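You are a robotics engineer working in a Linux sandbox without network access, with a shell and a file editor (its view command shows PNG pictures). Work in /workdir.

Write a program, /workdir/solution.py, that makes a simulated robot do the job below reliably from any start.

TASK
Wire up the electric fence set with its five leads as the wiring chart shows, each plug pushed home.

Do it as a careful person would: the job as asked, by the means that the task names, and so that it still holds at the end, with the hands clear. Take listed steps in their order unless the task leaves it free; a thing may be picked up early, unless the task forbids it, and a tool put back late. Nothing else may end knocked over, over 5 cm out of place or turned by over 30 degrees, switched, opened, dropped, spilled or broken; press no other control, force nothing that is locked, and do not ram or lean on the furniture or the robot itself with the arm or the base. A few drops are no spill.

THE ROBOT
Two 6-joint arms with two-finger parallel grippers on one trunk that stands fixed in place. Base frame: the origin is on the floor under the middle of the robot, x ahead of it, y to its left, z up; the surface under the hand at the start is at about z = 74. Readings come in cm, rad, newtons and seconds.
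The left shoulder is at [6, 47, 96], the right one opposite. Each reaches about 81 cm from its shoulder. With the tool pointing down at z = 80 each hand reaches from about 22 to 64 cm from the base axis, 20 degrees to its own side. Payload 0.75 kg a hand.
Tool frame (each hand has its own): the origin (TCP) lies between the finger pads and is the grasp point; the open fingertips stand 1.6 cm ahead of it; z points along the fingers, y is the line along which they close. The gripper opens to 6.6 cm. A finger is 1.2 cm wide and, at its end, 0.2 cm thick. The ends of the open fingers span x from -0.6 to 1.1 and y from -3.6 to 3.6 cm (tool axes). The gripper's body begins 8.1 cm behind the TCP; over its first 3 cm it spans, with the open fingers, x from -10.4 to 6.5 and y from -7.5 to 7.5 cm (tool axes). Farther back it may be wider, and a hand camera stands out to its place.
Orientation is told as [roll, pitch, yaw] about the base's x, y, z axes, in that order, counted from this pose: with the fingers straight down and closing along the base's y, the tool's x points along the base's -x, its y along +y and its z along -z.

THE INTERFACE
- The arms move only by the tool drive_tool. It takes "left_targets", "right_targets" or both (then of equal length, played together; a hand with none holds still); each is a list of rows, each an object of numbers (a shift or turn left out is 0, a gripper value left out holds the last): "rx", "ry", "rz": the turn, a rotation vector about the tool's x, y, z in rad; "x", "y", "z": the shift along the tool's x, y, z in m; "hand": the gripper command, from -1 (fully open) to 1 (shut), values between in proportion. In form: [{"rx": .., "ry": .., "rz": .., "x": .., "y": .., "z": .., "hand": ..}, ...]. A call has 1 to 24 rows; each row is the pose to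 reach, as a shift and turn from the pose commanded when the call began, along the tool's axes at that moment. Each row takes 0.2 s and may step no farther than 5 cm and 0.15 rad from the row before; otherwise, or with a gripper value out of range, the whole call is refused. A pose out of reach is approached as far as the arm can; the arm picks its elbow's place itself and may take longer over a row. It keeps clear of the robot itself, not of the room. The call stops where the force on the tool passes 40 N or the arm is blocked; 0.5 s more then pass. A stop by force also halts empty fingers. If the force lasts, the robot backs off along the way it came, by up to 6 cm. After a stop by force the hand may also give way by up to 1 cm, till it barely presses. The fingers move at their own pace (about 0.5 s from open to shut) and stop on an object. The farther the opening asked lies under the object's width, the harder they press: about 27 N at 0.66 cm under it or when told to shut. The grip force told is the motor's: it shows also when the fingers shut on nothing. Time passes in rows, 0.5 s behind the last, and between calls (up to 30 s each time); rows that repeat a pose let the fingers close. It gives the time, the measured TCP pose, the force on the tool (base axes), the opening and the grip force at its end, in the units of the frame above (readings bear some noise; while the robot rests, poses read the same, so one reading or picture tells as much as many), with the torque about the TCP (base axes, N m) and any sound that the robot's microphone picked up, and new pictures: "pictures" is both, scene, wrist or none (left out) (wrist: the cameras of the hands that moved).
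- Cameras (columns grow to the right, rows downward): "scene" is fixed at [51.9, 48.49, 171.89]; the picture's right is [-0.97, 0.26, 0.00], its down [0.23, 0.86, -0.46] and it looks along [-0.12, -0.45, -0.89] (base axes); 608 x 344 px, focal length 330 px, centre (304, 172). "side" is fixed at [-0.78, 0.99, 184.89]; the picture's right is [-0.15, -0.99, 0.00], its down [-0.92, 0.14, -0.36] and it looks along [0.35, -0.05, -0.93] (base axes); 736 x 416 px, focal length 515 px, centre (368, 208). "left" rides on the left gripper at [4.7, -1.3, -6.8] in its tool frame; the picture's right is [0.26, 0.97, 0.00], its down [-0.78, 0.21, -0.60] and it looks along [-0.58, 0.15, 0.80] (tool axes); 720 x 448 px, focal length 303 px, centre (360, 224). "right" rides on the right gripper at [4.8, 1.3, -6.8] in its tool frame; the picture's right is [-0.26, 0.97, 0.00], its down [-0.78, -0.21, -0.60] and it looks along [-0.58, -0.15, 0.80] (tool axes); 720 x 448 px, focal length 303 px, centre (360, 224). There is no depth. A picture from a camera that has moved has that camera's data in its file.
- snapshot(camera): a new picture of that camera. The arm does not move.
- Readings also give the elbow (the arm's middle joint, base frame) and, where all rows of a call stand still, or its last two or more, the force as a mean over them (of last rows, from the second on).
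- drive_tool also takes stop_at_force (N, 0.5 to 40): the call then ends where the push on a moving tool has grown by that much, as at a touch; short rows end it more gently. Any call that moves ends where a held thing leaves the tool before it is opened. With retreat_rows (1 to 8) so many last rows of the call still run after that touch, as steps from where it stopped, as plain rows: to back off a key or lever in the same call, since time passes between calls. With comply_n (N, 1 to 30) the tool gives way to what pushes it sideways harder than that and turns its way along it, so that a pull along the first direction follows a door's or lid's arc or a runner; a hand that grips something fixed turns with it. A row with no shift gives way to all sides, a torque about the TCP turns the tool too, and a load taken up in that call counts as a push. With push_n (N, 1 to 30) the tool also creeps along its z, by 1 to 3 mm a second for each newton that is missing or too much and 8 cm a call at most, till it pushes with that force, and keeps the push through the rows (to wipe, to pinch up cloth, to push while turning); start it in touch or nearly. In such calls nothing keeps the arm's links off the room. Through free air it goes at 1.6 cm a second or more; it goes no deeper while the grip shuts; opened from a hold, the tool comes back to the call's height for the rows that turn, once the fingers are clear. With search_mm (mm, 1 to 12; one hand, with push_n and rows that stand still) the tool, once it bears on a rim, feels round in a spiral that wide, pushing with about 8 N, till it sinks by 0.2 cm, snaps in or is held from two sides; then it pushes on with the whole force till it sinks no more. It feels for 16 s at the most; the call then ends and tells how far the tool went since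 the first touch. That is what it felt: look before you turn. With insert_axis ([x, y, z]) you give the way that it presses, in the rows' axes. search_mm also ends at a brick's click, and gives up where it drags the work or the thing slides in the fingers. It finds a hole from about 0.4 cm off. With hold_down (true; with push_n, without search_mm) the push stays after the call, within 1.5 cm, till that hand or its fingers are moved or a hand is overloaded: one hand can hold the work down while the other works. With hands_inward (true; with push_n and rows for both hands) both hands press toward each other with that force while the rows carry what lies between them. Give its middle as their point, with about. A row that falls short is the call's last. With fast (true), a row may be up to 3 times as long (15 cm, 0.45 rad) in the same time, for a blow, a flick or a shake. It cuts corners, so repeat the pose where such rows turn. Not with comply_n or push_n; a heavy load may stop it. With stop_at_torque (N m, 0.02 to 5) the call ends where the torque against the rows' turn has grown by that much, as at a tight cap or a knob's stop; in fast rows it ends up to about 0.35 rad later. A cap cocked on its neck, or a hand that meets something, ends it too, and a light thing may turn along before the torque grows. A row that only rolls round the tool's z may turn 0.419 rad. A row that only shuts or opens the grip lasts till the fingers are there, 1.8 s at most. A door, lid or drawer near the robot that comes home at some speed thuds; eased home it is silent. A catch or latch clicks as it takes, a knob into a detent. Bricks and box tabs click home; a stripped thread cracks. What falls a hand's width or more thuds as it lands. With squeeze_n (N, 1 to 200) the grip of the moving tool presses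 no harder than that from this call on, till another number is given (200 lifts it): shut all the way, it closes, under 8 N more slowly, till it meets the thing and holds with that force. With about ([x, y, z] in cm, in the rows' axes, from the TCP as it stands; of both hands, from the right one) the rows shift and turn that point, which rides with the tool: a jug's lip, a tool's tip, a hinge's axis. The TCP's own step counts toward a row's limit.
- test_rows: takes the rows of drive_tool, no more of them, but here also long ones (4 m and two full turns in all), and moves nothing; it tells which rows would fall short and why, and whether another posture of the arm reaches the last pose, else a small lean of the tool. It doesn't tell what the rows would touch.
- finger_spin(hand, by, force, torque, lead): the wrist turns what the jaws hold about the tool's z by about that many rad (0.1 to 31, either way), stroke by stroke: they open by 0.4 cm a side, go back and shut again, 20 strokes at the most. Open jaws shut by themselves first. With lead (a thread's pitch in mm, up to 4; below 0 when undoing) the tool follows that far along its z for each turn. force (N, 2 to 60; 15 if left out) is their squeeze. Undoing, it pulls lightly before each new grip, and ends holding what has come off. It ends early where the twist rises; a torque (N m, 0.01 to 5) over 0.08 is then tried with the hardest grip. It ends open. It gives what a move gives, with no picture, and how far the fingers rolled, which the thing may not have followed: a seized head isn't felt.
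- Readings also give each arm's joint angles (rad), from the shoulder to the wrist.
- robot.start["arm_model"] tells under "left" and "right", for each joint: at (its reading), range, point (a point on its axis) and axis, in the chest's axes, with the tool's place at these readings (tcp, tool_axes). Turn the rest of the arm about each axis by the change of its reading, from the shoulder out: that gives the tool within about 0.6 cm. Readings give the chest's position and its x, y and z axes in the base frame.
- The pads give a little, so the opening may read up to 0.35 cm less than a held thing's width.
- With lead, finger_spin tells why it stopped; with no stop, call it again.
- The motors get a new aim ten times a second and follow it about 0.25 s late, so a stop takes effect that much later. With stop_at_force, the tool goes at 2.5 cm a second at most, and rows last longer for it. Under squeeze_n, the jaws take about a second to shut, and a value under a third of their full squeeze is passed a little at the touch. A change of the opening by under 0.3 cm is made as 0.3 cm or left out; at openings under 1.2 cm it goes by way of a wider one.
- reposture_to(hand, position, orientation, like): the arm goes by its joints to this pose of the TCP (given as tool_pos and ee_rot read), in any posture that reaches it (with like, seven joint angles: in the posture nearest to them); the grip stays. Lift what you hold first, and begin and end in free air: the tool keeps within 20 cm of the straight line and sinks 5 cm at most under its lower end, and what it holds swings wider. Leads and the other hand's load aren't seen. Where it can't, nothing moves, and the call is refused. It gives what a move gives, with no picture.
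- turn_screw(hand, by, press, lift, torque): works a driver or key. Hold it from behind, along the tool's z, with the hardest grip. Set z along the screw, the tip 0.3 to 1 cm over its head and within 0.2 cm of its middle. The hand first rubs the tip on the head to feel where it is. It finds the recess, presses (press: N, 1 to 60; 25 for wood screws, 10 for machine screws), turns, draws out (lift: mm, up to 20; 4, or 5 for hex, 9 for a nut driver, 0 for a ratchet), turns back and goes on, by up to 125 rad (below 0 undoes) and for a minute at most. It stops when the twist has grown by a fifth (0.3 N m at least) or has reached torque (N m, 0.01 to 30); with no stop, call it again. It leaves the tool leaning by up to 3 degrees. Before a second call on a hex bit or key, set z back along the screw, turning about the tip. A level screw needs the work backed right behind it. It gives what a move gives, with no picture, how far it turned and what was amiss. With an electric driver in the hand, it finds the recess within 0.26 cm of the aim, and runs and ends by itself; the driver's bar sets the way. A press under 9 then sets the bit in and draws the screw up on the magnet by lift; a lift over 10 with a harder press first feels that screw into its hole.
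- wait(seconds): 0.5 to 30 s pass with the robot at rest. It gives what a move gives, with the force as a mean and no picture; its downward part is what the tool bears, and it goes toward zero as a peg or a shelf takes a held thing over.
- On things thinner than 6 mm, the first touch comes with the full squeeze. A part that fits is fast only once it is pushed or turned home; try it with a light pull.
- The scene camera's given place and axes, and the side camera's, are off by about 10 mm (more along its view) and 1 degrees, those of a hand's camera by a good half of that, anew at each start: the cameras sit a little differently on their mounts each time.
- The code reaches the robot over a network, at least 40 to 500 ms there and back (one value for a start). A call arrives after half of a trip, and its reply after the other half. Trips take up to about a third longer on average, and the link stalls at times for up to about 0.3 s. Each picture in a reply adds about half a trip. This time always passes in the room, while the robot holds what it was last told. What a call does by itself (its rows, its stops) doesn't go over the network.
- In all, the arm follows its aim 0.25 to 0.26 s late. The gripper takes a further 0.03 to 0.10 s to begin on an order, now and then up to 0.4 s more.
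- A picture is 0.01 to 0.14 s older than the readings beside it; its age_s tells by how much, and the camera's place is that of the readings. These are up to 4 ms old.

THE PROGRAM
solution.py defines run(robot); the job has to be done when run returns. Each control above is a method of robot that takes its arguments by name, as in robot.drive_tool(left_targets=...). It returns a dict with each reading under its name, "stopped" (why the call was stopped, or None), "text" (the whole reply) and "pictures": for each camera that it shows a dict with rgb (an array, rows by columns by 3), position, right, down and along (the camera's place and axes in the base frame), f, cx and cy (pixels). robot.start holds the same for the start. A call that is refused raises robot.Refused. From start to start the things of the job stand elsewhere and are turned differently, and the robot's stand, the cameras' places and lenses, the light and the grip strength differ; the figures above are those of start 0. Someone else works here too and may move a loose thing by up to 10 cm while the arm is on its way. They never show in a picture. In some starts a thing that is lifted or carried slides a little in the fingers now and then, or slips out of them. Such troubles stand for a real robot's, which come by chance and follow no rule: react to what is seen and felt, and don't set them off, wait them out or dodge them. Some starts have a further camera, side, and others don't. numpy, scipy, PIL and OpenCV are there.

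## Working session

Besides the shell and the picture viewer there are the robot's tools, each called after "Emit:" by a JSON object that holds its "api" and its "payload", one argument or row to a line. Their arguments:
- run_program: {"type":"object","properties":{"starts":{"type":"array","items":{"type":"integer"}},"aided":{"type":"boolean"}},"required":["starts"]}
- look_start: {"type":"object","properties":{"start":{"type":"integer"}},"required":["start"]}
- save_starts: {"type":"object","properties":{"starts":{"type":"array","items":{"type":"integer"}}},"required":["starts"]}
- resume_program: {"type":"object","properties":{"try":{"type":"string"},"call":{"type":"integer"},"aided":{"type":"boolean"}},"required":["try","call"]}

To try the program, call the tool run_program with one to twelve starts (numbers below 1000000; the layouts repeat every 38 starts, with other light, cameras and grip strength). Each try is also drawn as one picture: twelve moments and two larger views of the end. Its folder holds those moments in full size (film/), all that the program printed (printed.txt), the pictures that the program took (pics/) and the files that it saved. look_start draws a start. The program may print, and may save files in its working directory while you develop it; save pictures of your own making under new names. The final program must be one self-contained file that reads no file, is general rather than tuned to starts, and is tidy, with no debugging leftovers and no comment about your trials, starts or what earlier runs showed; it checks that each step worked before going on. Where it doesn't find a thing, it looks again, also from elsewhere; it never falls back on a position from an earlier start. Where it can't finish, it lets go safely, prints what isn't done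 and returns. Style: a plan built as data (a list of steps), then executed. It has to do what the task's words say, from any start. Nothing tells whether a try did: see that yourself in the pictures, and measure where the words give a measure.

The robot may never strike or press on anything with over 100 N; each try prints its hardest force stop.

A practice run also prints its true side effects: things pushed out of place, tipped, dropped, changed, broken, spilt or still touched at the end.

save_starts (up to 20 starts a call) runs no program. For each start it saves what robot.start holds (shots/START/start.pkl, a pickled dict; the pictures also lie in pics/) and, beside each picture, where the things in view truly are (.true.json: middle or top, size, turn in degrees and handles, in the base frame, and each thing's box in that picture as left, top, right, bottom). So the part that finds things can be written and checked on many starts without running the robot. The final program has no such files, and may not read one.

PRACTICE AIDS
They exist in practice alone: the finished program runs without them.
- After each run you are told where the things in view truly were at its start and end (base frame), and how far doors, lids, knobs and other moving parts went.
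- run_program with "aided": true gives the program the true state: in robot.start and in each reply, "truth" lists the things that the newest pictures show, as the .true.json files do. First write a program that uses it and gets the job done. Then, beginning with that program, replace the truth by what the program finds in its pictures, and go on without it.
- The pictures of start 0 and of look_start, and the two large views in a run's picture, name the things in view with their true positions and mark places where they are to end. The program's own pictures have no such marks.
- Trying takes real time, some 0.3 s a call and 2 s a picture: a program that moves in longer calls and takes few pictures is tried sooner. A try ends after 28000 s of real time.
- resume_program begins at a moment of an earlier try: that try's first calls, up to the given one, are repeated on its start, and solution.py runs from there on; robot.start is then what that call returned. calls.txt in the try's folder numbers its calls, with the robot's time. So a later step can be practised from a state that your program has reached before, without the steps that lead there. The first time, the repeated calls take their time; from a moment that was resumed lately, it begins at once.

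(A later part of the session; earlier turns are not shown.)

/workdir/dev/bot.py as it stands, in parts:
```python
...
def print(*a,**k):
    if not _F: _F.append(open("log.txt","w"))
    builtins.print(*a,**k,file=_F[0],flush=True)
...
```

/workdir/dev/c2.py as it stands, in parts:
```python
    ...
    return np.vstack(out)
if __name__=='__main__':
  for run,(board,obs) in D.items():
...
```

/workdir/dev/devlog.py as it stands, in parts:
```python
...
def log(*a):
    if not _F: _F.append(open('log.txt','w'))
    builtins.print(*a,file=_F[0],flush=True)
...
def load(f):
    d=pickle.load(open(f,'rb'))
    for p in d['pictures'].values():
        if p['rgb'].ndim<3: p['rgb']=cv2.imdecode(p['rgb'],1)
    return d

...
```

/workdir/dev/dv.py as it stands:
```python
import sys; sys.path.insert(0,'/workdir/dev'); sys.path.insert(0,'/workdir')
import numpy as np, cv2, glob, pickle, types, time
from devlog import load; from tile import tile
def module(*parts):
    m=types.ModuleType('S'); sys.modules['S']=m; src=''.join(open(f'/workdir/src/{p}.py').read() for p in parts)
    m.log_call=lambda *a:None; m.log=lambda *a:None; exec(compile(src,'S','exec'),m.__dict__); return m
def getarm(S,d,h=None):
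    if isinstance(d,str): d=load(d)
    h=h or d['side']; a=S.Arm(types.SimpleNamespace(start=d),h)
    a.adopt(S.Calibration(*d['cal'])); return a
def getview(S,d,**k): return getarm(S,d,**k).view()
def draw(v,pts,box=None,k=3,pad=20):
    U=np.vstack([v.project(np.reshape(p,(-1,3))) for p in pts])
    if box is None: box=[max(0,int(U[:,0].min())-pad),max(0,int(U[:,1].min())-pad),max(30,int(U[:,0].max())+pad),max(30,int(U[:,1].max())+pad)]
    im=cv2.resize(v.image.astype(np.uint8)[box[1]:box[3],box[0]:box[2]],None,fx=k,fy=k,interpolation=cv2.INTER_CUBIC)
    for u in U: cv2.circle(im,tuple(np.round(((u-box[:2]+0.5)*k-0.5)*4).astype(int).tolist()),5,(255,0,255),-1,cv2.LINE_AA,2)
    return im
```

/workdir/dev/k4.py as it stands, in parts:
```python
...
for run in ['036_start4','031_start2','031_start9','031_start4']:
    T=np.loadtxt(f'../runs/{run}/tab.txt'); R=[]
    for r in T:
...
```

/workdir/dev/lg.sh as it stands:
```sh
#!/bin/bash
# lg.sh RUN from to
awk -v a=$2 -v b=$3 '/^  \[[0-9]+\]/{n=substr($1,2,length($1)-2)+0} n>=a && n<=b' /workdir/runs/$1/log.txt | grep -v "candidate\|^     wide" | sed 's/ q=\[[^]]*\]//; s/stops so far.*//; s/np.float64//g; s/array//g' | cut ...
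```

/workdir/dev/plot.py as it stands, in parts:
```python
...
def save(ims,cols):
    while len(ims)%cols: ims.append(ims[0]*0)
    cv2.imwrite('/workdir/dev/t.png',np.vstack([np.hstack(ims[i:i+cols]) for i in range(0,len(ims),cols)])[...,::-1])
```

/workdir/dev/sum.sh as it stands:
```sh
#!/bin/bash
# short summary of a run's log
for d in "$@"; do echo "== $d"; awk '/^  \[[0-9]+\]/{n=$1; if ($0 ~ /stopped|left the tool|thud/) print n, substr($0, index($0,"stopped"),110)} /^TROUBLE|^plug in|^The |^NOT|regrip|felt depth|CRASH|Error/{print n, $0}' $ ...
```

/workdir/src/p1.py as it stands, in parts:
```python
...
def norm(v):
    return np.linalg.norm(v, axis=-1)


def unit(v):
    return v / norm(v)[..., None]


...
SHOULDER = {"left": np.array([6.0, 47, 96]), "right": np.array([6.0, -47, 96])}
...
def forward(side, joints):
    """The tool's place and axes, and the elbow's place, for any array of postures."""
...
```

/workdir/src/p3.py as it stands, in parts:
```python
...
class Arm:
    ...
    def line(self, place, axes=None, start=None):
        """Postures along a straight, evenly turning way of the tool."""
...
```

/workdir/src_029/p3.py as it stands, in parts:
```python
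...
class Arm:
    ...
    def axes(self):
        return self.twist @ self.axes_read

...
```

```bash
cd /workdir && dev/sum.sh runs/037_* | grep -v "plug in [a-z]* [A-Z]" 
```

```text
== runs/037_start0
[63] stopped in row 3 (left hand): it sank and bears again, or is held from two sides; the commanded pose is now th
[64]    felt depth 0.92
[88]    regrip at height 0.55
[110]    regrip at height 0.53
[154] stopped in row 3 (left hand): it sank and bears again, or is held from two sides; the commanded pose is now th
[155]    felt depth 0.94
[232]    regrip at height 1.57
[254]    regrip at height 0.18
[341]    regrip at height 1.16
[363]    regrip at height 1.00
[433] stopped in row 2 (left hand): the held thing left the tool; the commanded pose is now the measured one stopped
[438]    regrip at height 0.37
[497] stopped in row 3 (left hand): it sank and bears again, or is held from two sides; the commanded pose is now th
[498]    felt depth 1.82
== runs/037_start12
[69]    regrip at height 0.11
[154]    regrip at height 0.47
[230]    regrip at height 1.09
[318]    regrip at height 0.44
[365] stopped in row 3 (right hand): it sank and bears again, or is held from two sides; the commanded pose is now t
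[366]    felt depth 1.09
[469] stopped in row 3 (left hand): it sank and bears again, or is held from two sides; the commanded pose is now th
[470]    felt depth 1.18
[494]    regrip at height 1.10
[517]    regrip at height 0.68
[621] stopped in row 3 (right hand): it sank and bears again, or is held from two sides; the commanded pose is now t
[622]    felt depth 1.78
[695]    regrip at height 2.03
== runs/037_start15
[133] TROUBLE: the socket does not show.
[199]    regrip at height 0.74
[221]    regrip at height 0.46
[270] stopped in row 3 (right hand): it sank and bears again, or is held from two sides; the commanded pose is now t
[271]    felt depth 1.72
[355]    regrip at height 1.78
[398] stopped in row 3 (right hand): it sank and bears again, or is held from two sides; the commanded pose is now t
[399]    felt depth 1.80
[483]    regrip at height 1.87
[632] TROUBLE: the black plug does not show from close by.
[637] TROUBLE: the black plug does not show from close by.
[643] TROUBLE: the black plug does not show from close by.
[649] TROUBLE: the black plug does not show from close by.
[727]    regrip at height 1.77
== runs/037_start20
[71]    regrip at height 1.87
[157]    regrip at height 1.13
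[235]    regrip at height 0.80
[486]    regrip at height 1.11
[563]    regrip at height 0.32
[637]    regrip at height 0.25
[738]    regrip at height 1.06
[761]    regrip at height 1.05
== runs/037_start23
[84]    regrip at height 1.10
[196] stopped in row 3 (left hand): it sank and bears again, or is held from two sides; the commanded pose is now th
[197]    felt depth 1.70
[262] stopped in row 3 (left hand): it sank and bears again, or is held from two sides; the commanded pose is now th
[263]    felt depth 1.80
[419]    felt depth 0.25
[444] stopped in row 3 (left hand): it sank and bears again, or is held from two sides; the commanded pose is now th
[445]    felt depth 1.58
[541] TROUBLE: the black plug does not show from close by.
== runs/037_start3
[74]    regrip at height 1.13
[133] stopped in row 3 (left hand): it sank and bears again, or is held from two sides; the commanded pose is now th
[134]    felt depth 1.05
[213]    regrip at height 0.21
[350]    regrip at height 1.19
[444]    regrip at height 0.48
[516]    regrip at height 1.16
[539]    regrip at height 0.70
[583] stopped in row 3 (right hand): it sank and bears again, or is held from two sides; the commanded pose is now t
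[584]    felt depth 1.79
[608]    regrip at height 0.00
[623]    regrip at height 0.22
[646]    regrip at height 0.26
[664] The black plug in REGULADOR CARGA is NOT home.
[728] stopped in row 2 (right hand): the held thing left the tool; the commanded pose is now the measured one heard:
[735]    regrip at height 0.00
[825]    regrip at height 1.25
== runs/037_start30
[112] stopped in row 3 (left hand): it sank and bears again, or is held from two sides; the commanded pose is now th
[113]    felt depth 1.81
[246]    regrip at height 1.24
[268]    regrip at height 0.60
[344]    regrip at height 1.02
[402] stopped in row 3 (right hand): it sank and bears again, or is held from two sides; the commanded pose is now t
[403]    felt depth 1.81
[447] stopped in row 3 (left hand): it sank and bears again, or is held from two sides; the commanded pose is now th
[448]    felt depth 1.79
[585]    regrip at height 1.94
[591] stopped in row 2 (right hand): the force on the tool passed its limit at 40 N (the readings are from after the
[596]    regrip at height 2.11
[667] TROUBLE: the black plug does not sit well in the fingers.
[722]    regrip at height 1.98
[745]    regrip at height 0.09
== runs/037_start4
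[67]    regrip at height 0.38
[219]    regrip at height 1.05
[285] TROUBLE: the green plug does not sit well in the fingers.
[342]    regrip at height 1.29
[420]    regrip at height 2.00
[560] stopped in row 1 (right hand): the held thing left the tool; the commanded pose is now the measured one stoppe
[565]    regrip at height 0.00
[587]    regrip at height 0.80
[609]    regrip at height 0.68
[683]    regrip at height 1.18
[776]    regrip at height 1.45
[879]    regrip at height 0.94
[901]    regrip at height 0.12
== runs/037_start6
[68]    regrip at height 1.16
[134] TROUBLE: the yellow plug does not sit well in the fingers.
[177] stopped in row 3 (left hand): it sank and bears again, or is held from two sides; the commanded pose is now th
[178]    felt depth 1.81
[220] stopped in row 3 (left hand): it sank and bears again, or is held from two sides; the commanded pose is now th
[221]    felt depth 0.93
[363]    regrip at height 1.14
[416] TROUBLE: the green plug does not sit well in the fingers.
[428] TROUBLE: the fingers did not close on the green plug alone.
[440] TROUBLE: the fingers did not close on the green plug alone.
[486] TROUBLE: the red plug does not sit well in the fingers.
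[608]    regrip at height 0.70
[693]    regrip at height 1.08
[771]    regrip at height 1.25
[870]    regrip at height 1.95
[892]    regrip at height 0.52
[914]    regrip at height 0.13
== runs/037_start9
[73]    regrip at height 1.10
[206]    regrip at height 1.57
[414]    regrip at height 1.25
[488]    regrip at height 0.33
[578]    regrip at height 0.70
```

```bash
cd /workdir && for d in runs/037_*; do echo "== $d"; grep -E "^   push" $d/log.txt | awk '{gsub(/[\[\]]/,""); printf "%s/%s/%s/%s  ", $7,$9,$11,$13} END{print ""}'; done
```

```text
== runs/037_start0
3.24/False/1.11/17.6  4.35/False/1.47/15.8  0.09/True/1.04/19.6  -1.61/True/0.60/25.0  14.22/False/2.26/26.9  2.53/False/1.28/16.6  -3.42/True/0.69/23.2  10.38/False/1.95/28.1  9.84/False/2.02/23.9  0.24/True/1.06/24.6  0.84/False/0.84/18.5  -8.6/True/0.17/25.8  -0.63/True/0.68/26.2  -0.6/True/0.72/28.3  -0.23/True/0.94/23.5  -0.33/True/0.65/26.1  -0.63/True/0.59/25.5  
== runs/037_start12
-5.49/False/0.14/20.5  -1.21/True/0.91/23.0  5./False/1.50/19.1  -0.72/True/0.96/24.6  8.98/False/1.71/27.3  -0.62/True/0.97/13.2  3.22/False/1.17/23.7  -0.25/True/1.01/18.3  -0.41/True/0.62/30.2  -0.76/True/0.83/26.0  9.94/False/1.75/28.0  6.65/False/1.70/18.7  -0.94/True/0.94/27.3  -0.72/True/0.70/23.8  -1.16/True/0.49/24.9  19.44/False/2.59/27.4  -2.75/True/0.76/27.4  
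== runs/037_start15
-1.3/True/0.66/25.5  6.34/False/1.20/24.4  4.52/False/1.48/17.7  -0.8/True/0.95/24.3  -0.67/True/0.60/23.9  17.19/False/2.64/29.1  -5.71/True/0.46/30.3  -0.49/True/0.71/27.6  16.61/False/2.34/29.7  -1.94/True/0.84/24.9  -2.48/True/0.62/24.7  -0.31/True/0.61/26.2  15.27/False/2.50/24.8  -4.03/True/0.63/26.1  -0.84/True/0.72/28.1  
== runs/037_start20
16.97/False/2.63/29.7  -2.89/True/0.74/26.2  10.89/False/1.89/26.5  1.26/True/1.16/21.1  -0.03/False/0.81/20.9  4.3/True/1.46/23.3  -1.01/True/0.72/31.9  -0.44/True/0.64/26.5  -1.24/True/0.61/30.1  10.21/False/1.85/25.8  0.13/True/1.04/24.9  2.45/False/0.72/19.7  0.61/True/1.09/25.2  2.23/False/1.13/20.2  -0.62/True/0.97/26.2  10.19/False/1.66/28.2  11./False/2.13/21.1  -2.83/True/0.75/23.4  
== runs/037_start23
10.71/False/1.88/29.7  -2.47/True/0.79/25.1  -0.57/True/0.98/26.2  -0.3/True/0.62/23.8  -0.56/True/0.81/26.3  -2.34/True/0.40/22.5  0.18/True/0.81/24.1  -1.3/True/0.29/24.5  0.02/True/0.90/26.7  -0.57/True/0.87/23.9  -0.15/True/0.60/23.6  
== runs/037_start3
10.57/False/1.70/26.6  0.56/True/1.09/25.7  -2.72/True/0.71/23.1  -5.48/False/0.12/19.6  0.64/True/1.10/24.2  -5.77/True/0.25/23.7  11.26/False/2.05/26.4  -1.06/True/0.93/27.5  3.34/False/1.20/24.3  -1.25/True/0.91/15.3  10.92/False/1.85/26.0  7.86/False/1.82/17.3  0.07/True/1.04/25.8  -8.02/False/0.05/30.4  -9.42/False/0.09/6.8  -7.74/False/0.26/28.1  -9.17/False/0.12/19.6  -7.89/True/0.11/3.3  -2.05/True/0.83/22.9  11.35/False/1.93/28.0  0.28/True/1.06/18.0  
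== runs/037_start30
-0.15/True/0.58/26.6  0.19/True/0.64/26.0  -0.3/True/0.50/23.7  11.26/False/1.68/25.8  6.37/False/1.67/15.2  0.64/True/1.10/27.3  9.77/False/1.62/28.0  0.17/True/1.05/23.5  -0./True/0.86/23.3  0.01/True/0.55/26.4  0.03/True/0.68/24.8  17.2/False/2.43/28.5  19.86/False/3.02/-0.1  0.74/True/1.11/23.9  19.08/False/2.80/28.6  0.09/False/1.04/15.2  -2.68/True/0.76/23.5  
== runs/037_start4
3.65/False/1.20/22.4  -0.34/True/1.00/23.5  -4.74/True/0.39/19.5  9.85/False/1.82/22.5  -0.33/True/1.00/20.9  11.47/False/2.01/27.6  -0.55/True/0.98/23.5  17.33/False/2.49/29.9  -2.34/True/0.80/29.5  -1.7/True/0.76/19.2  -6.97/False/0.04/12.1  -2.72/False/0.76/17.4  6.72/False/1.70/19.6  -5.72/True/0.46/28.0  6.87/False/1.39/18.1  -1.78/True/0.85/24.7  13.94/False/2.25/28.5  -0.05/True/1.03/23.8  8.63/False/1.87/25.6  0.28/False/1.06/25.8  -1.94/True/0.84/26.2  
== runs/037_start6
5.99/False/1.25/27.5  -1.56/True/0.88/26.1  0.48/True/0.81/24.2  0.24/True/0.69/33.8  -0.12/True/0.53/23.3  10.53/False/1.85/28.3  -0.6/True/0.97/28.3  -0.56/True/0.63/28.0  8.23/False/1.77/23.1  -3.54/True/0.68/23.9  9.58/False/1.71/25.6  -0.53/True/0.98/27.1  12.33/False/1.93/27.2  -0.66/True/0.97/21.5  18.68/False/2.66/29.4  3.84/False/1.42/24.0  -0.64/False/0.97/27.0  -0.07/True/1.02/24.1  
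== runs/037_start9
5.53/False/1.42/25.4  -0.65/True/0.97/30.5  -0.85/True/0.69/26.7  14.44/False/2.25/26.8  0.18/True/1.05/24.3  -1.62/True/0.75/25.7  -3.62/True/0.37/24.6  11.62/False/2.00/28.9  0.24/True/1.06/23.6  -2.55/False/0.26/19.5  -1.91/True/0.84/22.9  6.1/False/1.66/20.1  -2.61/True/0.77/26.9  -1.43/True/0.35/25.9  -1.18/True/1.18/28.7  
```

```bash
cd /workdir && dev/lg.sh 037_start6 832 936 150 | cut -c1-130
```

```text
  [832] t=1473 r n=4 p=[ 49.48 -35.48  85.99] e=[0.36 0.43 1.02] F=[1 0 2] w=1.25 PIC  
   held [ 1.6  -0.01  1.54] back 1.47 depth 0.97 angle 67.0 skew 0.0 tip [ 4.36 -0.01  2.71] 0.69
   ring [ 50.24 -35.89  80.28] moved [ 0.04  0.01 -0.03] 0.35
   miss [-0.48 -0.77 -6.05] held back 0.00
  [833] t=1474 r n=1 p=[ 49.46 -35.56  85.82] e=[0.33 0.39 0.86] F=[0 1 2] w=1.25   
   miss [-0.35  0.05 -4.37] held back 0.00
  [834] t=1476 r n=1 p=[ 49.44 -35.6   85.72] e=[0.3 0.3 0.9] F=[0 0 2] w=1.25   
   miss [-0.16  0.56 -3.38] held back 0.00
  [835] t=1477 r n=1 p=[ 49.59 -35.46  85.65] e=[ 0.08 -0.07  0.59] F=[-3 -2  2] w=1.25   
   miss [-1.87 -1.05 -2.71] held back 0.00
  [836] t=1478 r n=1 p=[ 49.34 -35.53  85.69] e=[-0.04 -0.07 -0.64] F=[ 4  2 -5] w=1.25   
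   miss [ 0.54 -0.47 -3.11] held back 0.00
  [837] t=1479 r n=1 p=[ 49.44 -35.58  85.41] e=[-0.08  0.07  0.38] F=[-3 -1  2] w=1.25   
   miss [-0.46  0.27 -0.32] held back 0.00
  [838] t=1480 r n=1 p=[ 49.45 -35.58  85.36] e=[ 0.06 -0.13  0.68] F=[-2 -2  2] w=1.25   
   miss [-0.55  0.31  0.18] held back 0.07
  [839] t=1481 r n=1 p=[ 49.39 -35.43  85.26] e=[0.02 0.03 0.64] F=[-1 -3  2] w=1.25   
   miss [-0.02 -1.3   1.17] held back 0.09
  [840] t=1483 r n=1 p=[ 49.33 -35.56  85.1 ] e=[0.27 0.38 0.86] F=[1 1 3] w=1.25   
   miss [ 0.48 -0.27  2.76] held back 0.05
   entry depth 0.28
  [841] t=1484 r n=2 p=[ 49.34 -35.58  85.08] e=[0.41 0.4  1.01] F=[3 3 3] w=1.25   
  [842] t=1485 r n=2 p=[ 49.33 -35.59  85.06] e=[0.46 0.42 1.15] F=[2 1 4] w=1.25   
  [843] t=1487 r n=2 p=[ 49.19 -35.57  84.74] e=[0.39 0.45 1.  ] F=[4 1 3] w=1.25   
  [844] t=1488 r n=2 p=[ 49.2  -35.56  84.61] e=[0.5  0.46 1.33] F=[4 0 4] w=1.25   
  [845] t=1489 r n=2 p=[ 49.2  -35.57  84.4 ] e=[0.51 0.5  1.56] F=[-2  0 10] w=1.25   
   light push depth 1.00
  [846] t=1490 r n=1 p=[ 49.2  -35.55  84.4 ] e=[ 0.    0.02 -0.  ] F=[ 1  0 -1] w=1.25   
  [847] t=1492 r n=1 p=[ 49.19 -35.54  84.4 ] e=[-0.01  0.03 -0.  ] F=[ 2  1 -3] w=1.25 PIC  
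   held [1.62 0.04 1.57] back 1.50 depth 0.96 angle 66.3 skew 1.2 tip [4.36 0.1  2.77] 0.66
  [848] t=1494 r n=2 p=[ 49.19 -35.53  84.41] e=[0.05 0.06 0.16] F=[ 3  0 -2] w=1.25   
  [849] t=1495 r n=2 p=[ 49.19 -35.47  84.58] e=[0.12 0.13 0.48] F=[-1  0  2] w=1.25   
  [850] t=1496 r n=2 p=[ 49.2  -35.41  84.71] e=[0.2  0.2  0.58] F=[ 1 -1  0] w=1.25   
  [851] t=1498 r n=2 p=[ 49.2  -35.4   84.71] e=[0.26 0.27 0.6 ] F=[2 0 0] w=1.25   
  [852] t=1499 r n=2 p=[ 49.21 -35.4   84.67] e=[0.41 0.42 0.86] F=[2 2 2] w=1.25   
  [853] t=1500 r n=2 p=[ 49.23 -35.45  84.47] e=[0.57 0.52 1.  ] F=[4 3 3] w=1.25   
  [854] t=1502 r n=2 p=[ 49.21 -35.52  84.42] e=[0.71 0.61 1.44] F=[0 3 9] w=1.25   
  [855] t=1503 r n=2 p=[ 49.2  -35.55  84.41] e=[0.88 0.7  1.78] F=[ 2  3 11] w=1.25   
  [856] t=1504 r n=2 p=[ 49.16 -35.55  84.42] e=[0.99 0.77 2.08] F=[ 3  0 12] w=1.25   
  [857] t=1506 r n=2 p=[ 49.14 -35.55  84.39] e=[1.13 0.82 2.33] F=[ 7  1 13] w=1.25   
  [858] t=1507 r n=2 p=[ 49.17 -35.52  84.41] e=[1.29 0.89 2.65] F=[ 7  1 14] w=1.25   
  [859] t=1508 r n=2 p=[ 49.19 -35.47  84.41] e=[1.41 0.97 2.92] F=[ 7  1 16] w=1.25   
  [860] t=1510 r n=2 p=[ 49.21 -35.44  84.38] e=[1.56 1.07 3.18] F=[ 9  4 20] w=1.25   
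  [861] t=1511 r n=2 p=[ 49.23 -35.43  84.36] e=[1.73 1.18 3.48] F=[ 6  5 24] w=1.25   
  [862] t=1512 r n=2 p=[ 49.23 -35.46  84.34] e=[1.91 1.28 3.77] F=[ 6  5 28] w=1.25   
  [863] t=1514 r n=2 p=[ 49.16 -35.56  84.33] e=[2.04 1.32 4.06] F=[ 9  6 28] w=1.25   
  [864] t=1515 r n=2 p=[ 49.15 -35.61  84.3 ] e=[2.23 1.38 4.32] F=[ 8  5 29] w=1.25   
   push front over hole [-2.96  0.52 18.68] snap False fingers 2.66 Fz 29.4
  [865] t=1516 r n=2 p=[ 49.15 -35.57  84.31] e=[0.   0.04 0.01] F=[-2  1  0] w=1.25   
  [866] t=1518 r n=1 p=[ 49.15 -35.57  84.31] e=[0.   0.04 0.01] F=[ 0  0 -3] w=1.25 PIC  
   held [1.52 0.01 1.62] back 1.43 depth 0.97 angle 63.2 skew 0.7 tip [4.19 0.04 2.96] 0.68
  [867] t=1520 r n=3 p=[ 49.16 -35.57  84.33] e=[0.01 0.04 0.03] F=[ 0  0 -1] w=2.24   
  [868] t=1521 r n=2 p=[ 49.52 -35.52  85.02] e=[-0.35 -0.1  -0.76] F=[-1  0 -3] w=2.24   
  [869] t=1522 r n=1 p=[ 49.47 -35.61  84.84] e=[-0.05  0.06  0.67] F=[-3 -1  2] w=2.24   
  [870] t=1524 r n=4 p=[ 49.46 -35.57  84.74] e=[0.   0.04 0.61] F=[-2  0  3] w=1.25 PIC  
   regrip at height 1.95
  [871] t=1526 r n=2 p=[ 49.46 -35.56  84.64] e=[0.08 0.07 0.66] F=[-4  0  4] w=1.25   
  [872] t=1527 r n=2 p=[ 49.47 -35.54  84.62] e=[0.17 0.1  0.88] F=[-5  0  6] w=1.25   
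  [873] t=1529 r n=2 p=[ 49.5  -35.51  84.57] e=[0.27 0.14 1.01] F=[-6 -1  8] w=1.25   
  [874] t=1530 r n=2 p=[ 49.48 -35.53  84.52] e=[0.33 0.17 1.14] F=[-3 -1  8] w=1.25   
  [875] t=1531 r n=2 p=[ 49.46 -35.59  84.46] e=[0.5  0.19 1.41] F=[-1 -2 10] w=1.25   
  [876] t=1533 r n=2 p=[ 49.49 -35.6   84.14] e=[0.71 0.27 1.43] F=[4 1 6] w=1.25   
  [877] t=1534 r n=2 p=[ 49.49 -35.63  83.97] e=[0.87 0.25 1.84] F=[ 4  0 11] w=1.25   
  [878] t=1535 r n=2 p=[ 49.51 -35.66  83.89] e=[1.07 0.26 2.22] F=[ 5  0 12] w=1.25   
  [879] t=1537 r n=2 p=[ 49.52 -35.65  83.84] e=[1.27 0.28 2.53] F=[ 6  1 15] w=1.25   
  [880] t=1538 r n=2 p=[ 49.5  -35.64  83.84] e=[1.44 0.27 2.86] F=[ 9 -1 14] w=1.25   
  [881] t=1539 r n=2 p=[ 49.48 -35.63  83.82] e=[1.63 0.28 3.12] F=[ 8  0 18] w=1.25   
  [882] t=1541 r n=2 p=[ 49.46 -35.62  83.81] e=[1.81 0.28 3.39] F=[ 9 -1 21] w=1.25   
  [883] t=1542 r n=2 p=[ 49.47 -35.62  83.8 ] e=[2.   0.27 3.66] F=[ 9 -2 24] w=1.25   
  [884] t=1544 r n=2 p=[ 49.46 -35.63  83.8 ] e=[2.16 0.26 3.94] F=[ 9 -1 27] w=1.25   
  [885] t=1545 r n=2 p=[ 49.47 -35.66  83.51] e=[2.35 0.22 3.91] F=[16 -3 22] w=1.25   
  [886] t=1546 r n=2 p=[ 49.48 -35.68  83.36] e=[2.55 0.2  4.28] F=[16 -4 23] w=1.25   
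  [887] t=1548 r n=2 p=[ 49.47 -35.68  83.28] e=[2.73 0.21 4.62] F=[18 -4 24] w=1.25   
   push front over hole [-0.3  -0.44  3.84] snap False fingers 1.42 Fz 24.0
  [888] t=1549 r n=2 p=[ 49.49 -35.64  83.27] e=[ 0.02  0.04 -0.01] F=[1 1 1] w=1.25   
  [889] t=1550 r n=1 p=[ 49.49 -35.64  83.27] e=[ 0.02  0.04 -0.01] F=[1 1 1] w=1.25 PIC  
   held [1.55 0.01 2.  ] back 1.59 depth 1.10 angle 55.2 skew 0.6 tip [4.01 0.04 3.71] 0.66
  [890] t=1552 r n=3 p=[ 49.54 -35.75  83.25] e=[ 0.07 -0.08 -0.03] F=[0 0 0] w=2.24   
  [891] t=1553 r n=1 p=[ 49.49 -35.72  83.25] e=[0.49 0.08 0.76] F=[2 0 4] w=2.24   
  [892] t=1555 r n=4 p=[ 49.45 -35.67  83.21] e=[0.39 0.23 0.78] F=[4 1 1] w=1.25 PIC  
   regrip at height 0.52
  [893] t=1557 r n=2 p=[ 49.45 -35.67  83.2 ] e=[0.47 0.26 0.91] F=[4 0 5] w=1.25   
  [894] t=1558 r n=2 p=[ 49.45 -35.67  83.2 ] e=[0.56 0.29 1.07] F=[4 1 5] w=1.25   
  [895] t=1560 r n=2 p=[ 49.45 -35.67  83.19] e=[0.64 0.31 1.2 ] F=[4 0 6] w=1.25   
  [896] t=1561 r n=2 p=[ 49.46 -35.68  83.17] e=[0.74 0.33 1.33] F=[4 2 9] w=1.25   
  [897] t=1562 r n=2 p=[ 49.44 -35.67  83.12] e=[0.88 0.39 1.58] F=[ 6  2 10] w=1.25   
  [898] t=1564 r n=2 p=[ 49.44 -35.7   83.08] e=[1.06 0.39 1.87] F=[ 9  3 10] w=1.25   
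  [899] t=1565 r n=2 p=[ 49.45 -35.68  83.05] e=[1.22 0.47 2.16] F=[ 9  1 11] w=1.25   
  [900] t=1566 r n=2 p=[ 49.43 -35.69  83.07] e=[1.36 0.48 2.48] F=[15  0 10] w=1.25   
  [901] t=1568 r n=2 p=[ 49.44 -35.68  83.06] e=[1.54 0.54 2.73] F=[13 -1 12] w=1.25   
  [902] t=1569 r n=2 p=[ 49.43 -35.67  83.06] e=[1.68 0.6  3.02] F=[16  0 14] w=1.25   
  [903] t=1570 r n=2 p=[ 49.43 -35.67  83.05] e=[1.84 0.66 3.28] F=[14  1 17] w=1.25   
  [904] t=1572 r n=2 p=[ 49.43 -35.65  83.03] e=[1.99 0.74 3.56] F=[14  1 20] w=1.25   
  [905] t=1573 r n=2 p=[ 49.42 -35.65  83.02] e=[2.15 0.8  3.83] F=[14  0 23] w=1.25   
  [906] t=1575 r n=2 p=[ 49.45 -35.69  82.9 ] e=[2.36 0.81 4.01] F=[16  2 22] w=1.25   
  [907] t=1576 r n=2 p=[ 49.44 -35.69  82.84] e=[2.51 0.89 4.34] F=[18  1 24] w=1.25   
  [908] t=1577 r n=2 p=[ 49.44 -35.7   82.82] e=[2.69 0.92 4.63] F=[19  0 25] w=1.25   
  [909] t=1579 r n=2 p=[ 49.43 -35.7   82.82] e=[2.85 0.96 4.91] F=[20  0 27] w=1.25   
   push front over hole [-0.24 -0.69 -0.64] snap False fingers 0.97 Fz 27.0
  [910] t=1580 r n=2 p=[ 49.44 -35.63  82.82] e=[0.01 0.08 0.  ] F=[ 4  2 -5] w=1.25   
  [911] t=1581 r n=1 p=[ 49.44 -35.63  82.83] e=[0.01 0.08 0.01] F=[ 4  1 -4] w=1.25 PIC  
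   held [1.53 0.01 1.96] back 1.50 depth 1.17 angle 58.5 skew 0.6 tip [4.08 0.04 3.52] 0.68
  [912] t=1583 r n=3 p=[ 49.44 -35.63  82.84] e=[0.01 0.08 0.02] F=[ 0  0 -2] w=2.24   
  [913] t=1584 r n=1 p=[ 49.43 -35.7   83.02] e=[-0.46 -0.27 -0.93] F=[-1 -1 -3] w=2.24   
  [914] t=1586 r n=4 p=[ 49.52 -35.68  83.09] e=[-0.36 -0.15 -0.86] F=[1 1 0] w=1.25 PIC  
   regrip at height 0.13
  [915] t=1588 r n=2 p=[ 49.52 -35.68  83.1 ] e=[-0.29 -0.14 -0.7 ] F=[0 0 0] w=1.25   
  [916] t=1589 r n=2 p=[ 49.5  -35.67  83.11] e=[-0.23 -0.11 -0.55] F=[ 6 -1 -4] w=1.25   
  [917] t=1591 r n=2 p=[ 49.5  -35.67  83.12] e=[-0.16 -0.1  -0.41] F=[ 6  0 -3] w=1.25   
  [918] t=1592 r n=2 p=[ 49.51 -35.68  83.12] e=[-0.09 -0.08 -0.27] F=[ 4 -1 -2] w=1.25   
  [919] t=1594 r n=2 p=[ 49.51 -35.67  83.12] e=[ 0.03 -0.02  0.02] F=[ 6  0 -1] w=1.25   
  [920] t=1595 r n=2 p=[ 49.51 -35.67  83.12] e=[0.17 0.01 0.32] F=[5 0 0] w=1.25   
  [921] t=1596 r n=2 p=[ 49.51 -35.66  83.11] e=[0.3  0.07 0.6 ] F=[6 0 0] w=1.25   
  [922] t=1598 r n=2 p=[ 49.51 -35.67  83.1 ] e=[0.45 0.11 0.88] F=[4 0 3] w=1.25   
  [923] t=1599 r n=2 p=[ 49.52 -35.66  83.1 ] e=[0.6  0.18 1.18] F=[ 1 -1  7] w=1.25   
  [924] t=1600 r n=2 p=[ 49.51 -35.67  83.1 ] e=[0.73 0.21 1.47] F=[ 3 -1  9] w=1.25   
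  [925] t=1602 r n=2 p=[ 49.52 -35.68  83.09] e=[0.9  0.25 1.74] F=[ 4 -2 11] w=1.25   
  [926] t=1603 r n=2 p=[ 49.52 -35.69  83.09] e=[1.04 0.29 2.03] F=[ 5 -1 10] w=1.25   
  [927] t=1604 r n=2 p=[ 49.52 -35.71  83.04] e=[1.2  0.31 2.26] F=[ 9  0 11] w=1.25   
  [928] t=1606 r n=2 p=[ 49.47 -35.71  82.92] e=[1.31 0.35 2.46] F=[ 7 -2 12] w=1.25   heard: snap
  [929] t=1607 r n=2 p=[ 49.47 -35.71  82.88] e=[1.48 0.38 2.81] F=[ 7 -1 16] w=1.25   
  [930] t=1608 r n=2 p=[ 49.48 -35.7   82.87] e=[1.61 0.43 3.12] F=[ 6 -2 20] w=1.25   
  [931] t=1610 r n=2 p=[ 49.53 -35.68  82.88] e=[1.78 0.48 3.43] F=[ 3 -2 24] w=1.25   
   push front over hole [ 0.62 -0.5  -0.07] snap True fingers 1.02 Fz 24.1
  [932] t=1611 r n=1 p=[ 49.51 -35.62  82.88] e=[-0.02  0.06 -0.  ] F=[0 0 1] w=1.25   
The green plug in ELETRIFICADOR TERRA is home.
  [933] t=1613 r n=3 p=[ 49.5  -35.63  82.87] e=[-0.03  0.05 -0.01] F=[ 1  1 -1] w=2.55   
  [934] t=1614 r n=3 p=[ 48.21 -35.16  84.29] e=[-0.02  0.07 -0.64] F=[ 4  2 -4] w=2.55   
  [935] t=1616 r n=4 p=[ 44.39 -33.88  87.18] e=[ 0.2  -0.02 -0.48] F=[ 4  2 -3] w=2.55   
  [936] t=1620 r n=16 p=[ 33.86 -49.87 104.25] e=[-0.08  0.14 -0.51] F=[ 1  0 -3] w=2.55   
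```

```bash
cd /workdir/dev && cat > k5.py <<'EOF'
from dv import *
import re
np.set_printoptions(precision=2,suppress=True,linewidth=200)
S=module('p1')
def pushes(pat):
  for run in sorted(glob.glob(f'../runs/{pat}')):
    T={int(r[0]):r for r in np.loadtxt(run+'/tab.txt')}; seq=[]; rg=0
    for l in open(run+'/log.txt'):
        m=re.match(r'  \[(\d+)\] t=\S+ (.) n=(\d+)',l)
        if m: seq.append((int(m[1]),'snap' in l)); continue
        if l.startswith('   held') or l.startswith('   regrip'): seq=[]; rg=l.startswith('   regrip')
        if l.startswith('   push'):
            f=np.array(l[l.index('[')+1:l.index(']')].split(),float)/10
            yield run[8:],rg,[(T[n],s) for n,s in seq],f
if __name__=='__main__':
  P=[]
  for run,rg,seq,f in pushes('037_*'):
    side='left' if seq[0][0][1] else 'right'
    pl=np.array([S.forward(side,r[3:9])[0] for r,_ in seq]); h=pl[:,2]-pl[-1,2]+f[2]
    snap=[i for i,(r,s) in enumerate(seq) if s]
    for i,(r,s) in enumerate(seq):
        if snap and i>=snap[0]: break
        rad=S.unit((pl[i]-S.SHOULDER[side])*[1,1,0]); tan=np.cross([0,0,1],rad); F=r[15:18]
        nxt=h[i]-h[i+1] if i+1<len(seq) else 0
        P.append([F@rad,F@tan,F[2],h[i],nxt,bool(snap) and i+1==snap[0],rg,side=='left'])
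  P=np.array(P); np.save('k5.npy',P)
  im=np.full((600,1200,3),255,np.uint8)
  for k in (0,1):
    for g in range(-30,31,10): cv2.line(im,(300+600*k+g*10,0),(300+600*k+g*10,600),(200,200,200) if g else (0,0,0))
    for g in range(0,40,10): cv2.line(im,(0,580-g*16),(1200,580-g*16),(200,200,200))
    for p in P:
        if p[2]<8: continue
        c=(255,0,0) if p[5] else ((0,160,0) if p[4]>0.15 else ((0,0,255) if p[3]>1.35 else (150,150,150)))
        cv2.circle(im,(int(300+600*k+p[k]*10),int(580-p[2]*16)),4 if p[5] else 2,c,-1)
  cv2.imwrite('t.png',im[...,::-1])
  print(np.percentile(P[P[:,5]>0][:,:4],[0,10,50,90,100],axis=0))
EOF
python k5.py
```

```text
[[-13.87  -6.25   6.9   -0.07]
 [ -2.37  -3.81  10.16   0.14]
 [  5.83  -0.51  14.     0.36]
 [ 10.21   3.45  19.62   0.81]
 [ 16.59   9.09  28.     1.83]]
```

View /workdir/dev/t.png

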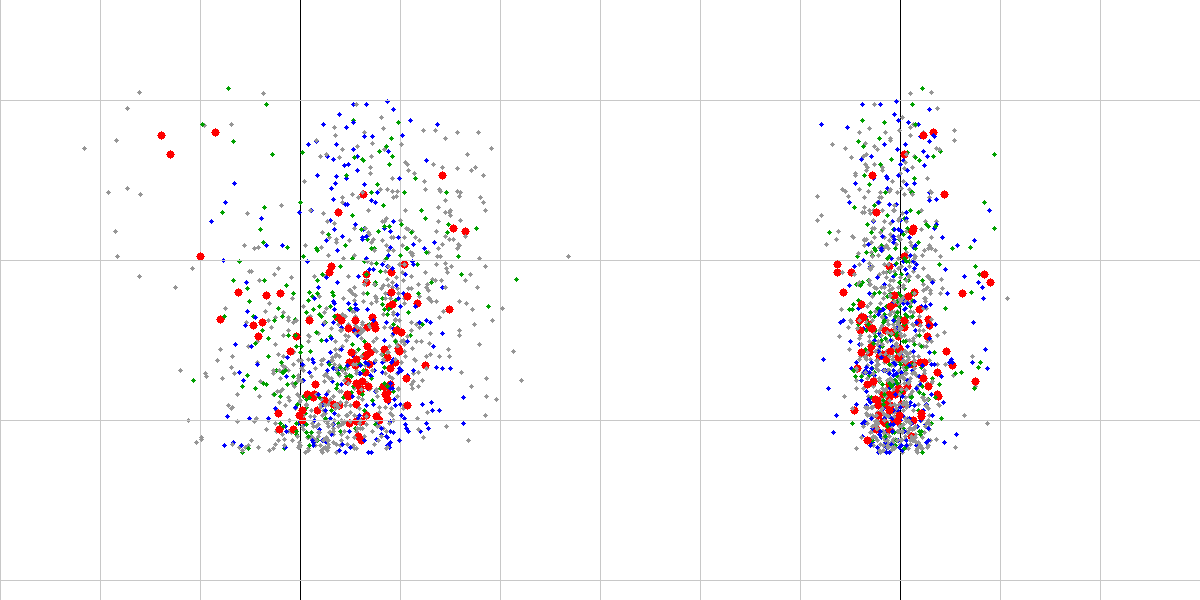

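```bash
cd /workdir/dev && cat > k6.py <<'EOF'
from dv import *
import re
np.set_printoptions(precision=2,suppress=True,linewidth=200)
S=module('p1','p2','p3')
for run in sorted(glob.glob(f'../runs/{sys.argv[1]}')):
    out=[]; n=0; held=None
    for l in open(run+'/log.txt'):
        m=re.match(r'  \[(\d+)\]',l)
        if m: n=int(m[1]); continue
        if l.startswith('plug in'): col=l.split()[2]; out.append('\n  '+col[:3]+' '+l.split('[')[0].split()[-1][0]+':')
        if l.startswith('   held'):
            d=load(f'{run}/d/{n:04d}.pkl') if glob.glob(f'{run}/d/{n:04d}.pkl') else None
            if d:
                a=getarm(S,d); T=[t for t in d['truth'] if t['name']==col+' jack plug']
                t=min(T,key=lambda t:np.linalg.norm(t['centre']-a.place)) if T else None
                ang=float(re.search(r'angle (\S+)',l)[1]); sk=float(re.search(r'skew (\S+)',l)[1])
                ax=a.axes@np.array([np.sin(np.radians(ang)),np.radians(sk),np.cos(np.radians(ang))])
                held=f"(a{ang:.0f} est{np.degrees(np.hypot(*ax[:2])):.0f} true{t['tilt'] if t else None} z{t['centre'][2]-80.5 if t else 0:.1f})"
                if out[-1].startswith(('L','P','F')): out.append(held)
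        if l.startswith('   entry'): out.append(held)
        if l.startswith('   light'): out.append('L'+l.split()[-1])
        if l.startswith('   felt'): out.append('F'+l.split()[-1])
        if l.startswith('   push'): out.append('P'+('!' if 'True' in l else l.split(']')[0].split()[-1]))
    print(run[8:],*out)
EOF
python k6.py '037_start[0469]'; python k6.py '037_start15'
```

```text
037_start0 
  blu l: (a65 est1 true4 z3.5) F0.92 (a64 est3 true5 z2.1) P3.24 (a65 est3 true1 z0.6) P4.35 (a53 est2 true1 z0.5) P! 
  blu l: (a58 est0 true0 z3.2) F0.94 (a57 est3 true4 z2.1) P! 
  gre r: (a63 est1 true1 z3.3) L0.97 (a62 est1 true4 z2.0) P14.22 (a61 est1 true3 z1.6) P2.53 (a53 est1 true1 z0.2) P! 
  gre r: (a61 est0 true0 z3.6) L1.69 (a61 est1 true2 z1.3) P10.38 (a61 est1 true1 z1.2) P9.84 (a55 est1 true1 z1.0) P! 
  yel l: (a61 est0 true1 z3.2) L1.02 (a60 est1 true4 z2.0) P0.84 (a54 est5 true1 z1.1) P! 
  yel l: (a53 est0 true0 z3.6) F1.82 (a53 est2 true1 z1.1) P! 
  bla r: (a55 est1 true1 z3.1) L1.53 (a56 est1 true1 z1.4) P! 
  bla r: (a55 est1 true1 z3.5) L1.64 (a55 est1 true1 z1.4) P! 
  red r: (a57 est0 true0 z3.6) L1.76 (a58 est1 true1 z1.2) P! 
  red r: (a63 est0 true0 z3.6) L1.74 (a63 est0 true0 z1.3) P!
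037_start4 
  yel l: (a62 est0 true0 z3.4) L1.63 (a62 est0 true1 z1.4) P3.65 (a62 est0 true1 z0.4) P! 
  yel l: (a51 est1 true0 z3.6) L1.56 (a51 est2 true2 z1.5) P! 
  gre r: (a61 est0 true1 z3.8) L1.68 (a61 est1 true1 z1.3) P9.85 (a61 est0 true1 z1.1) P! 
  gre r: 
  gre r: (a61 est0 true0 z3.5) L1.49 (a61 est1 true2 z1.5) P11.47 (a57 est3 true2 z1.3) P! 
  blu l: (a62 est0 true2 z3.1) L1.04 (a60 est1 true5 z2.1) P17.33 (a54 est6 true6 z2.1) P! 
  blu l: (a57 est0 true0 z3.6) L1.70 (a57 est1 true1 z1.4) P! 
  red r: (a57 est0 true0 z3.6) L1.62 (a57 est1 true2 z1.4) P-6.97 (a57 est3 true0 z1.1) P-2.72 (a57 est4 true1 z0.8) P6.72 (a57 est2 true1 z0.7) P! 
  red r: (a60 est0 true0 z3.5) L1.62 (a60 est1 true2 z1.3) P6.87 (a60 est1 true1 z1.1) P! 
  bla r: (a65 est0 true1 z3.3) L1.49 (a64 est1 true2 z1.5) P13.94 (a65 est1 true2 z1.5) P! 
  bla r: (a50 est0 true0 z3.5) L1.64 (a51 est1 true2 z1.4) P8.63 (a50 est1 true1 z1.0) P0.28 (a54 est1 true1 z0.3) P!
037_start6 
  yel l: (a62 est0 true1 z3.4) L1.05 (a61 est1 true3 z1.9) P5.99 (a58 est2 true1 z1.2) P! 
  yel l: 
  yel l: (a59 est0 true1 z3.4) F1.81 (a59 est3 true1 z1.1) P! 
  blu l: (a56 est1 true1 z3.1) F0.93 (a57 est1 true5 z2.1) P! 
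  blu r: (a61 est0 true1 z3.4) L1.74 (a62 est1 true0 z1.2) P! 
  gre r: (a57 est0 true1 z3.4) L1.31 (a56 est0 true2 z1.6) P10.53 (a56 est1 true1 z1.1) P! 
  gre r: 
  gre r: 
  gre r: 
  red r: 
  red r: (a56 est1 true1 z3.5) L0.95 (a58 est1 true4 z2.0) P! 
  red r: (a40 est1 true1 z3.7) L1.55 (a40 est1 true2 z1.4) P8.23 (a50 est10 true1 z0.9) P! 
  bla r: (a52 est0 true1 z3.7) L1.61 (a51 est1 true2 z1.4) P9.58 (a51 est1 true1 z1.1) P! 
  bla r: (a60 est0 true1 z3.6) L1.30 (a60 est1 true2 z1.7) P12.33 (a61 est0 true2 z1.3) P! 
  gre r: (a67 est0 true1 z3.6) L1.00 (a66 est1 true5 z2.1) P18.68 (a63 est3 true5 z2.0) P3.84 (a55 est1 true1 z0.6) P-0.64 (a58 est4 true1 z0.2) P!
037_start9 
  gre r: (a60 est0 true1 z3.6) L1.66 (a59 est1 true1 z1.3) P5.53 (a61 est4 true0 z1.1) P! 
  gre r: (a64 est1 true1 z3.5) L1.15 (a66 est1 true1 z1.8) P! 
  yel l: (a61 est1 true1 z3.6) L1.14 (a61 est1 true3 z1.9) P14.44 (a53 est7 true3 z1.6) P! 
  yel l: (a61 est0 true1 z3.3) L1.84 (a61 est1 true1 z1.2) P! 
  red r: (a56 est0 true1 z3.6) L0.93 (a58 est1 true3 z2.1) P! 
  red r: (a59 est1 true1 z3.2) L1.40 (a59 est1 true1 z1.6) P11.62 (a59 est1 true2 z1.2) P! 
  blu l: (a56 est0 true1 z3.6) L1.60 (a57 est1 true2 z1.6) P-2.55 (a59 est4 true1 z0.5) P! 
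  blu l: (a52 est1 true1 z3.0) L1.25 (a51 est1 true3 z1.8) P6.1 (a53 est4 true1 z0.8) P! 
  bla r: (a57 est1 true1 z3.2) L1.34 (a56 est0 true1 z1.6) P! 
  bla r: (a55 est1 true3 z3.6) L1.70 (a56 est1 true1 z1.3) P!
037_start15 
  yel l: (a50 est0 true0 z3.3) L1.14 (a51 est1 true2 z1.8) P! 
  yel l: 
  yel l: (a62 est1 true1 z3.2) L1.57 (a61 est1 true1 z1.5) P6.34 (a61 est1 true1 z0.8) P4.52 (a57 est2 true1 z0.5) P! 
  gre r: (a57 est1 true1 z3.5) F1.72 (a57 est2 true1 z1.2) P! 
  gre r: (a61 est0 true0 z3.5) L1.23 (a60 est1 true3 z1.8) P17.19 (a56 est4 true4 z1.8) P! 
  red r: (a58 est0 true1 z3.6) F1.80 (a58 est2 true1 z1.1) P! 
  red r: (a60 est0 true1 z3.7) L1.02 (a59 est1 true5 z2.1) P16.61 (a57 est4 true4 z1.9) P! 
  blu l: (a51 est0 true1 z3.3) L1.16 (a52 est1 true4 z1.9) P! 
  blu l: (a61 est0 true0 z3.2) L1.62 (a61 est1 true1 z1.3) P! 
  bla r: 
  bla r: 
  bla l: 
  bla r: 
  bla r: (a55 est0 true1 z3.7) L1.03 (a54 est1 true4 z2.1) P15.27 (a50 est4 true3 z1.8) P! 
  bla l: (a59 est1 true1 z3.5) L1.73 (a59 est0 true1 z1.3) P!
```

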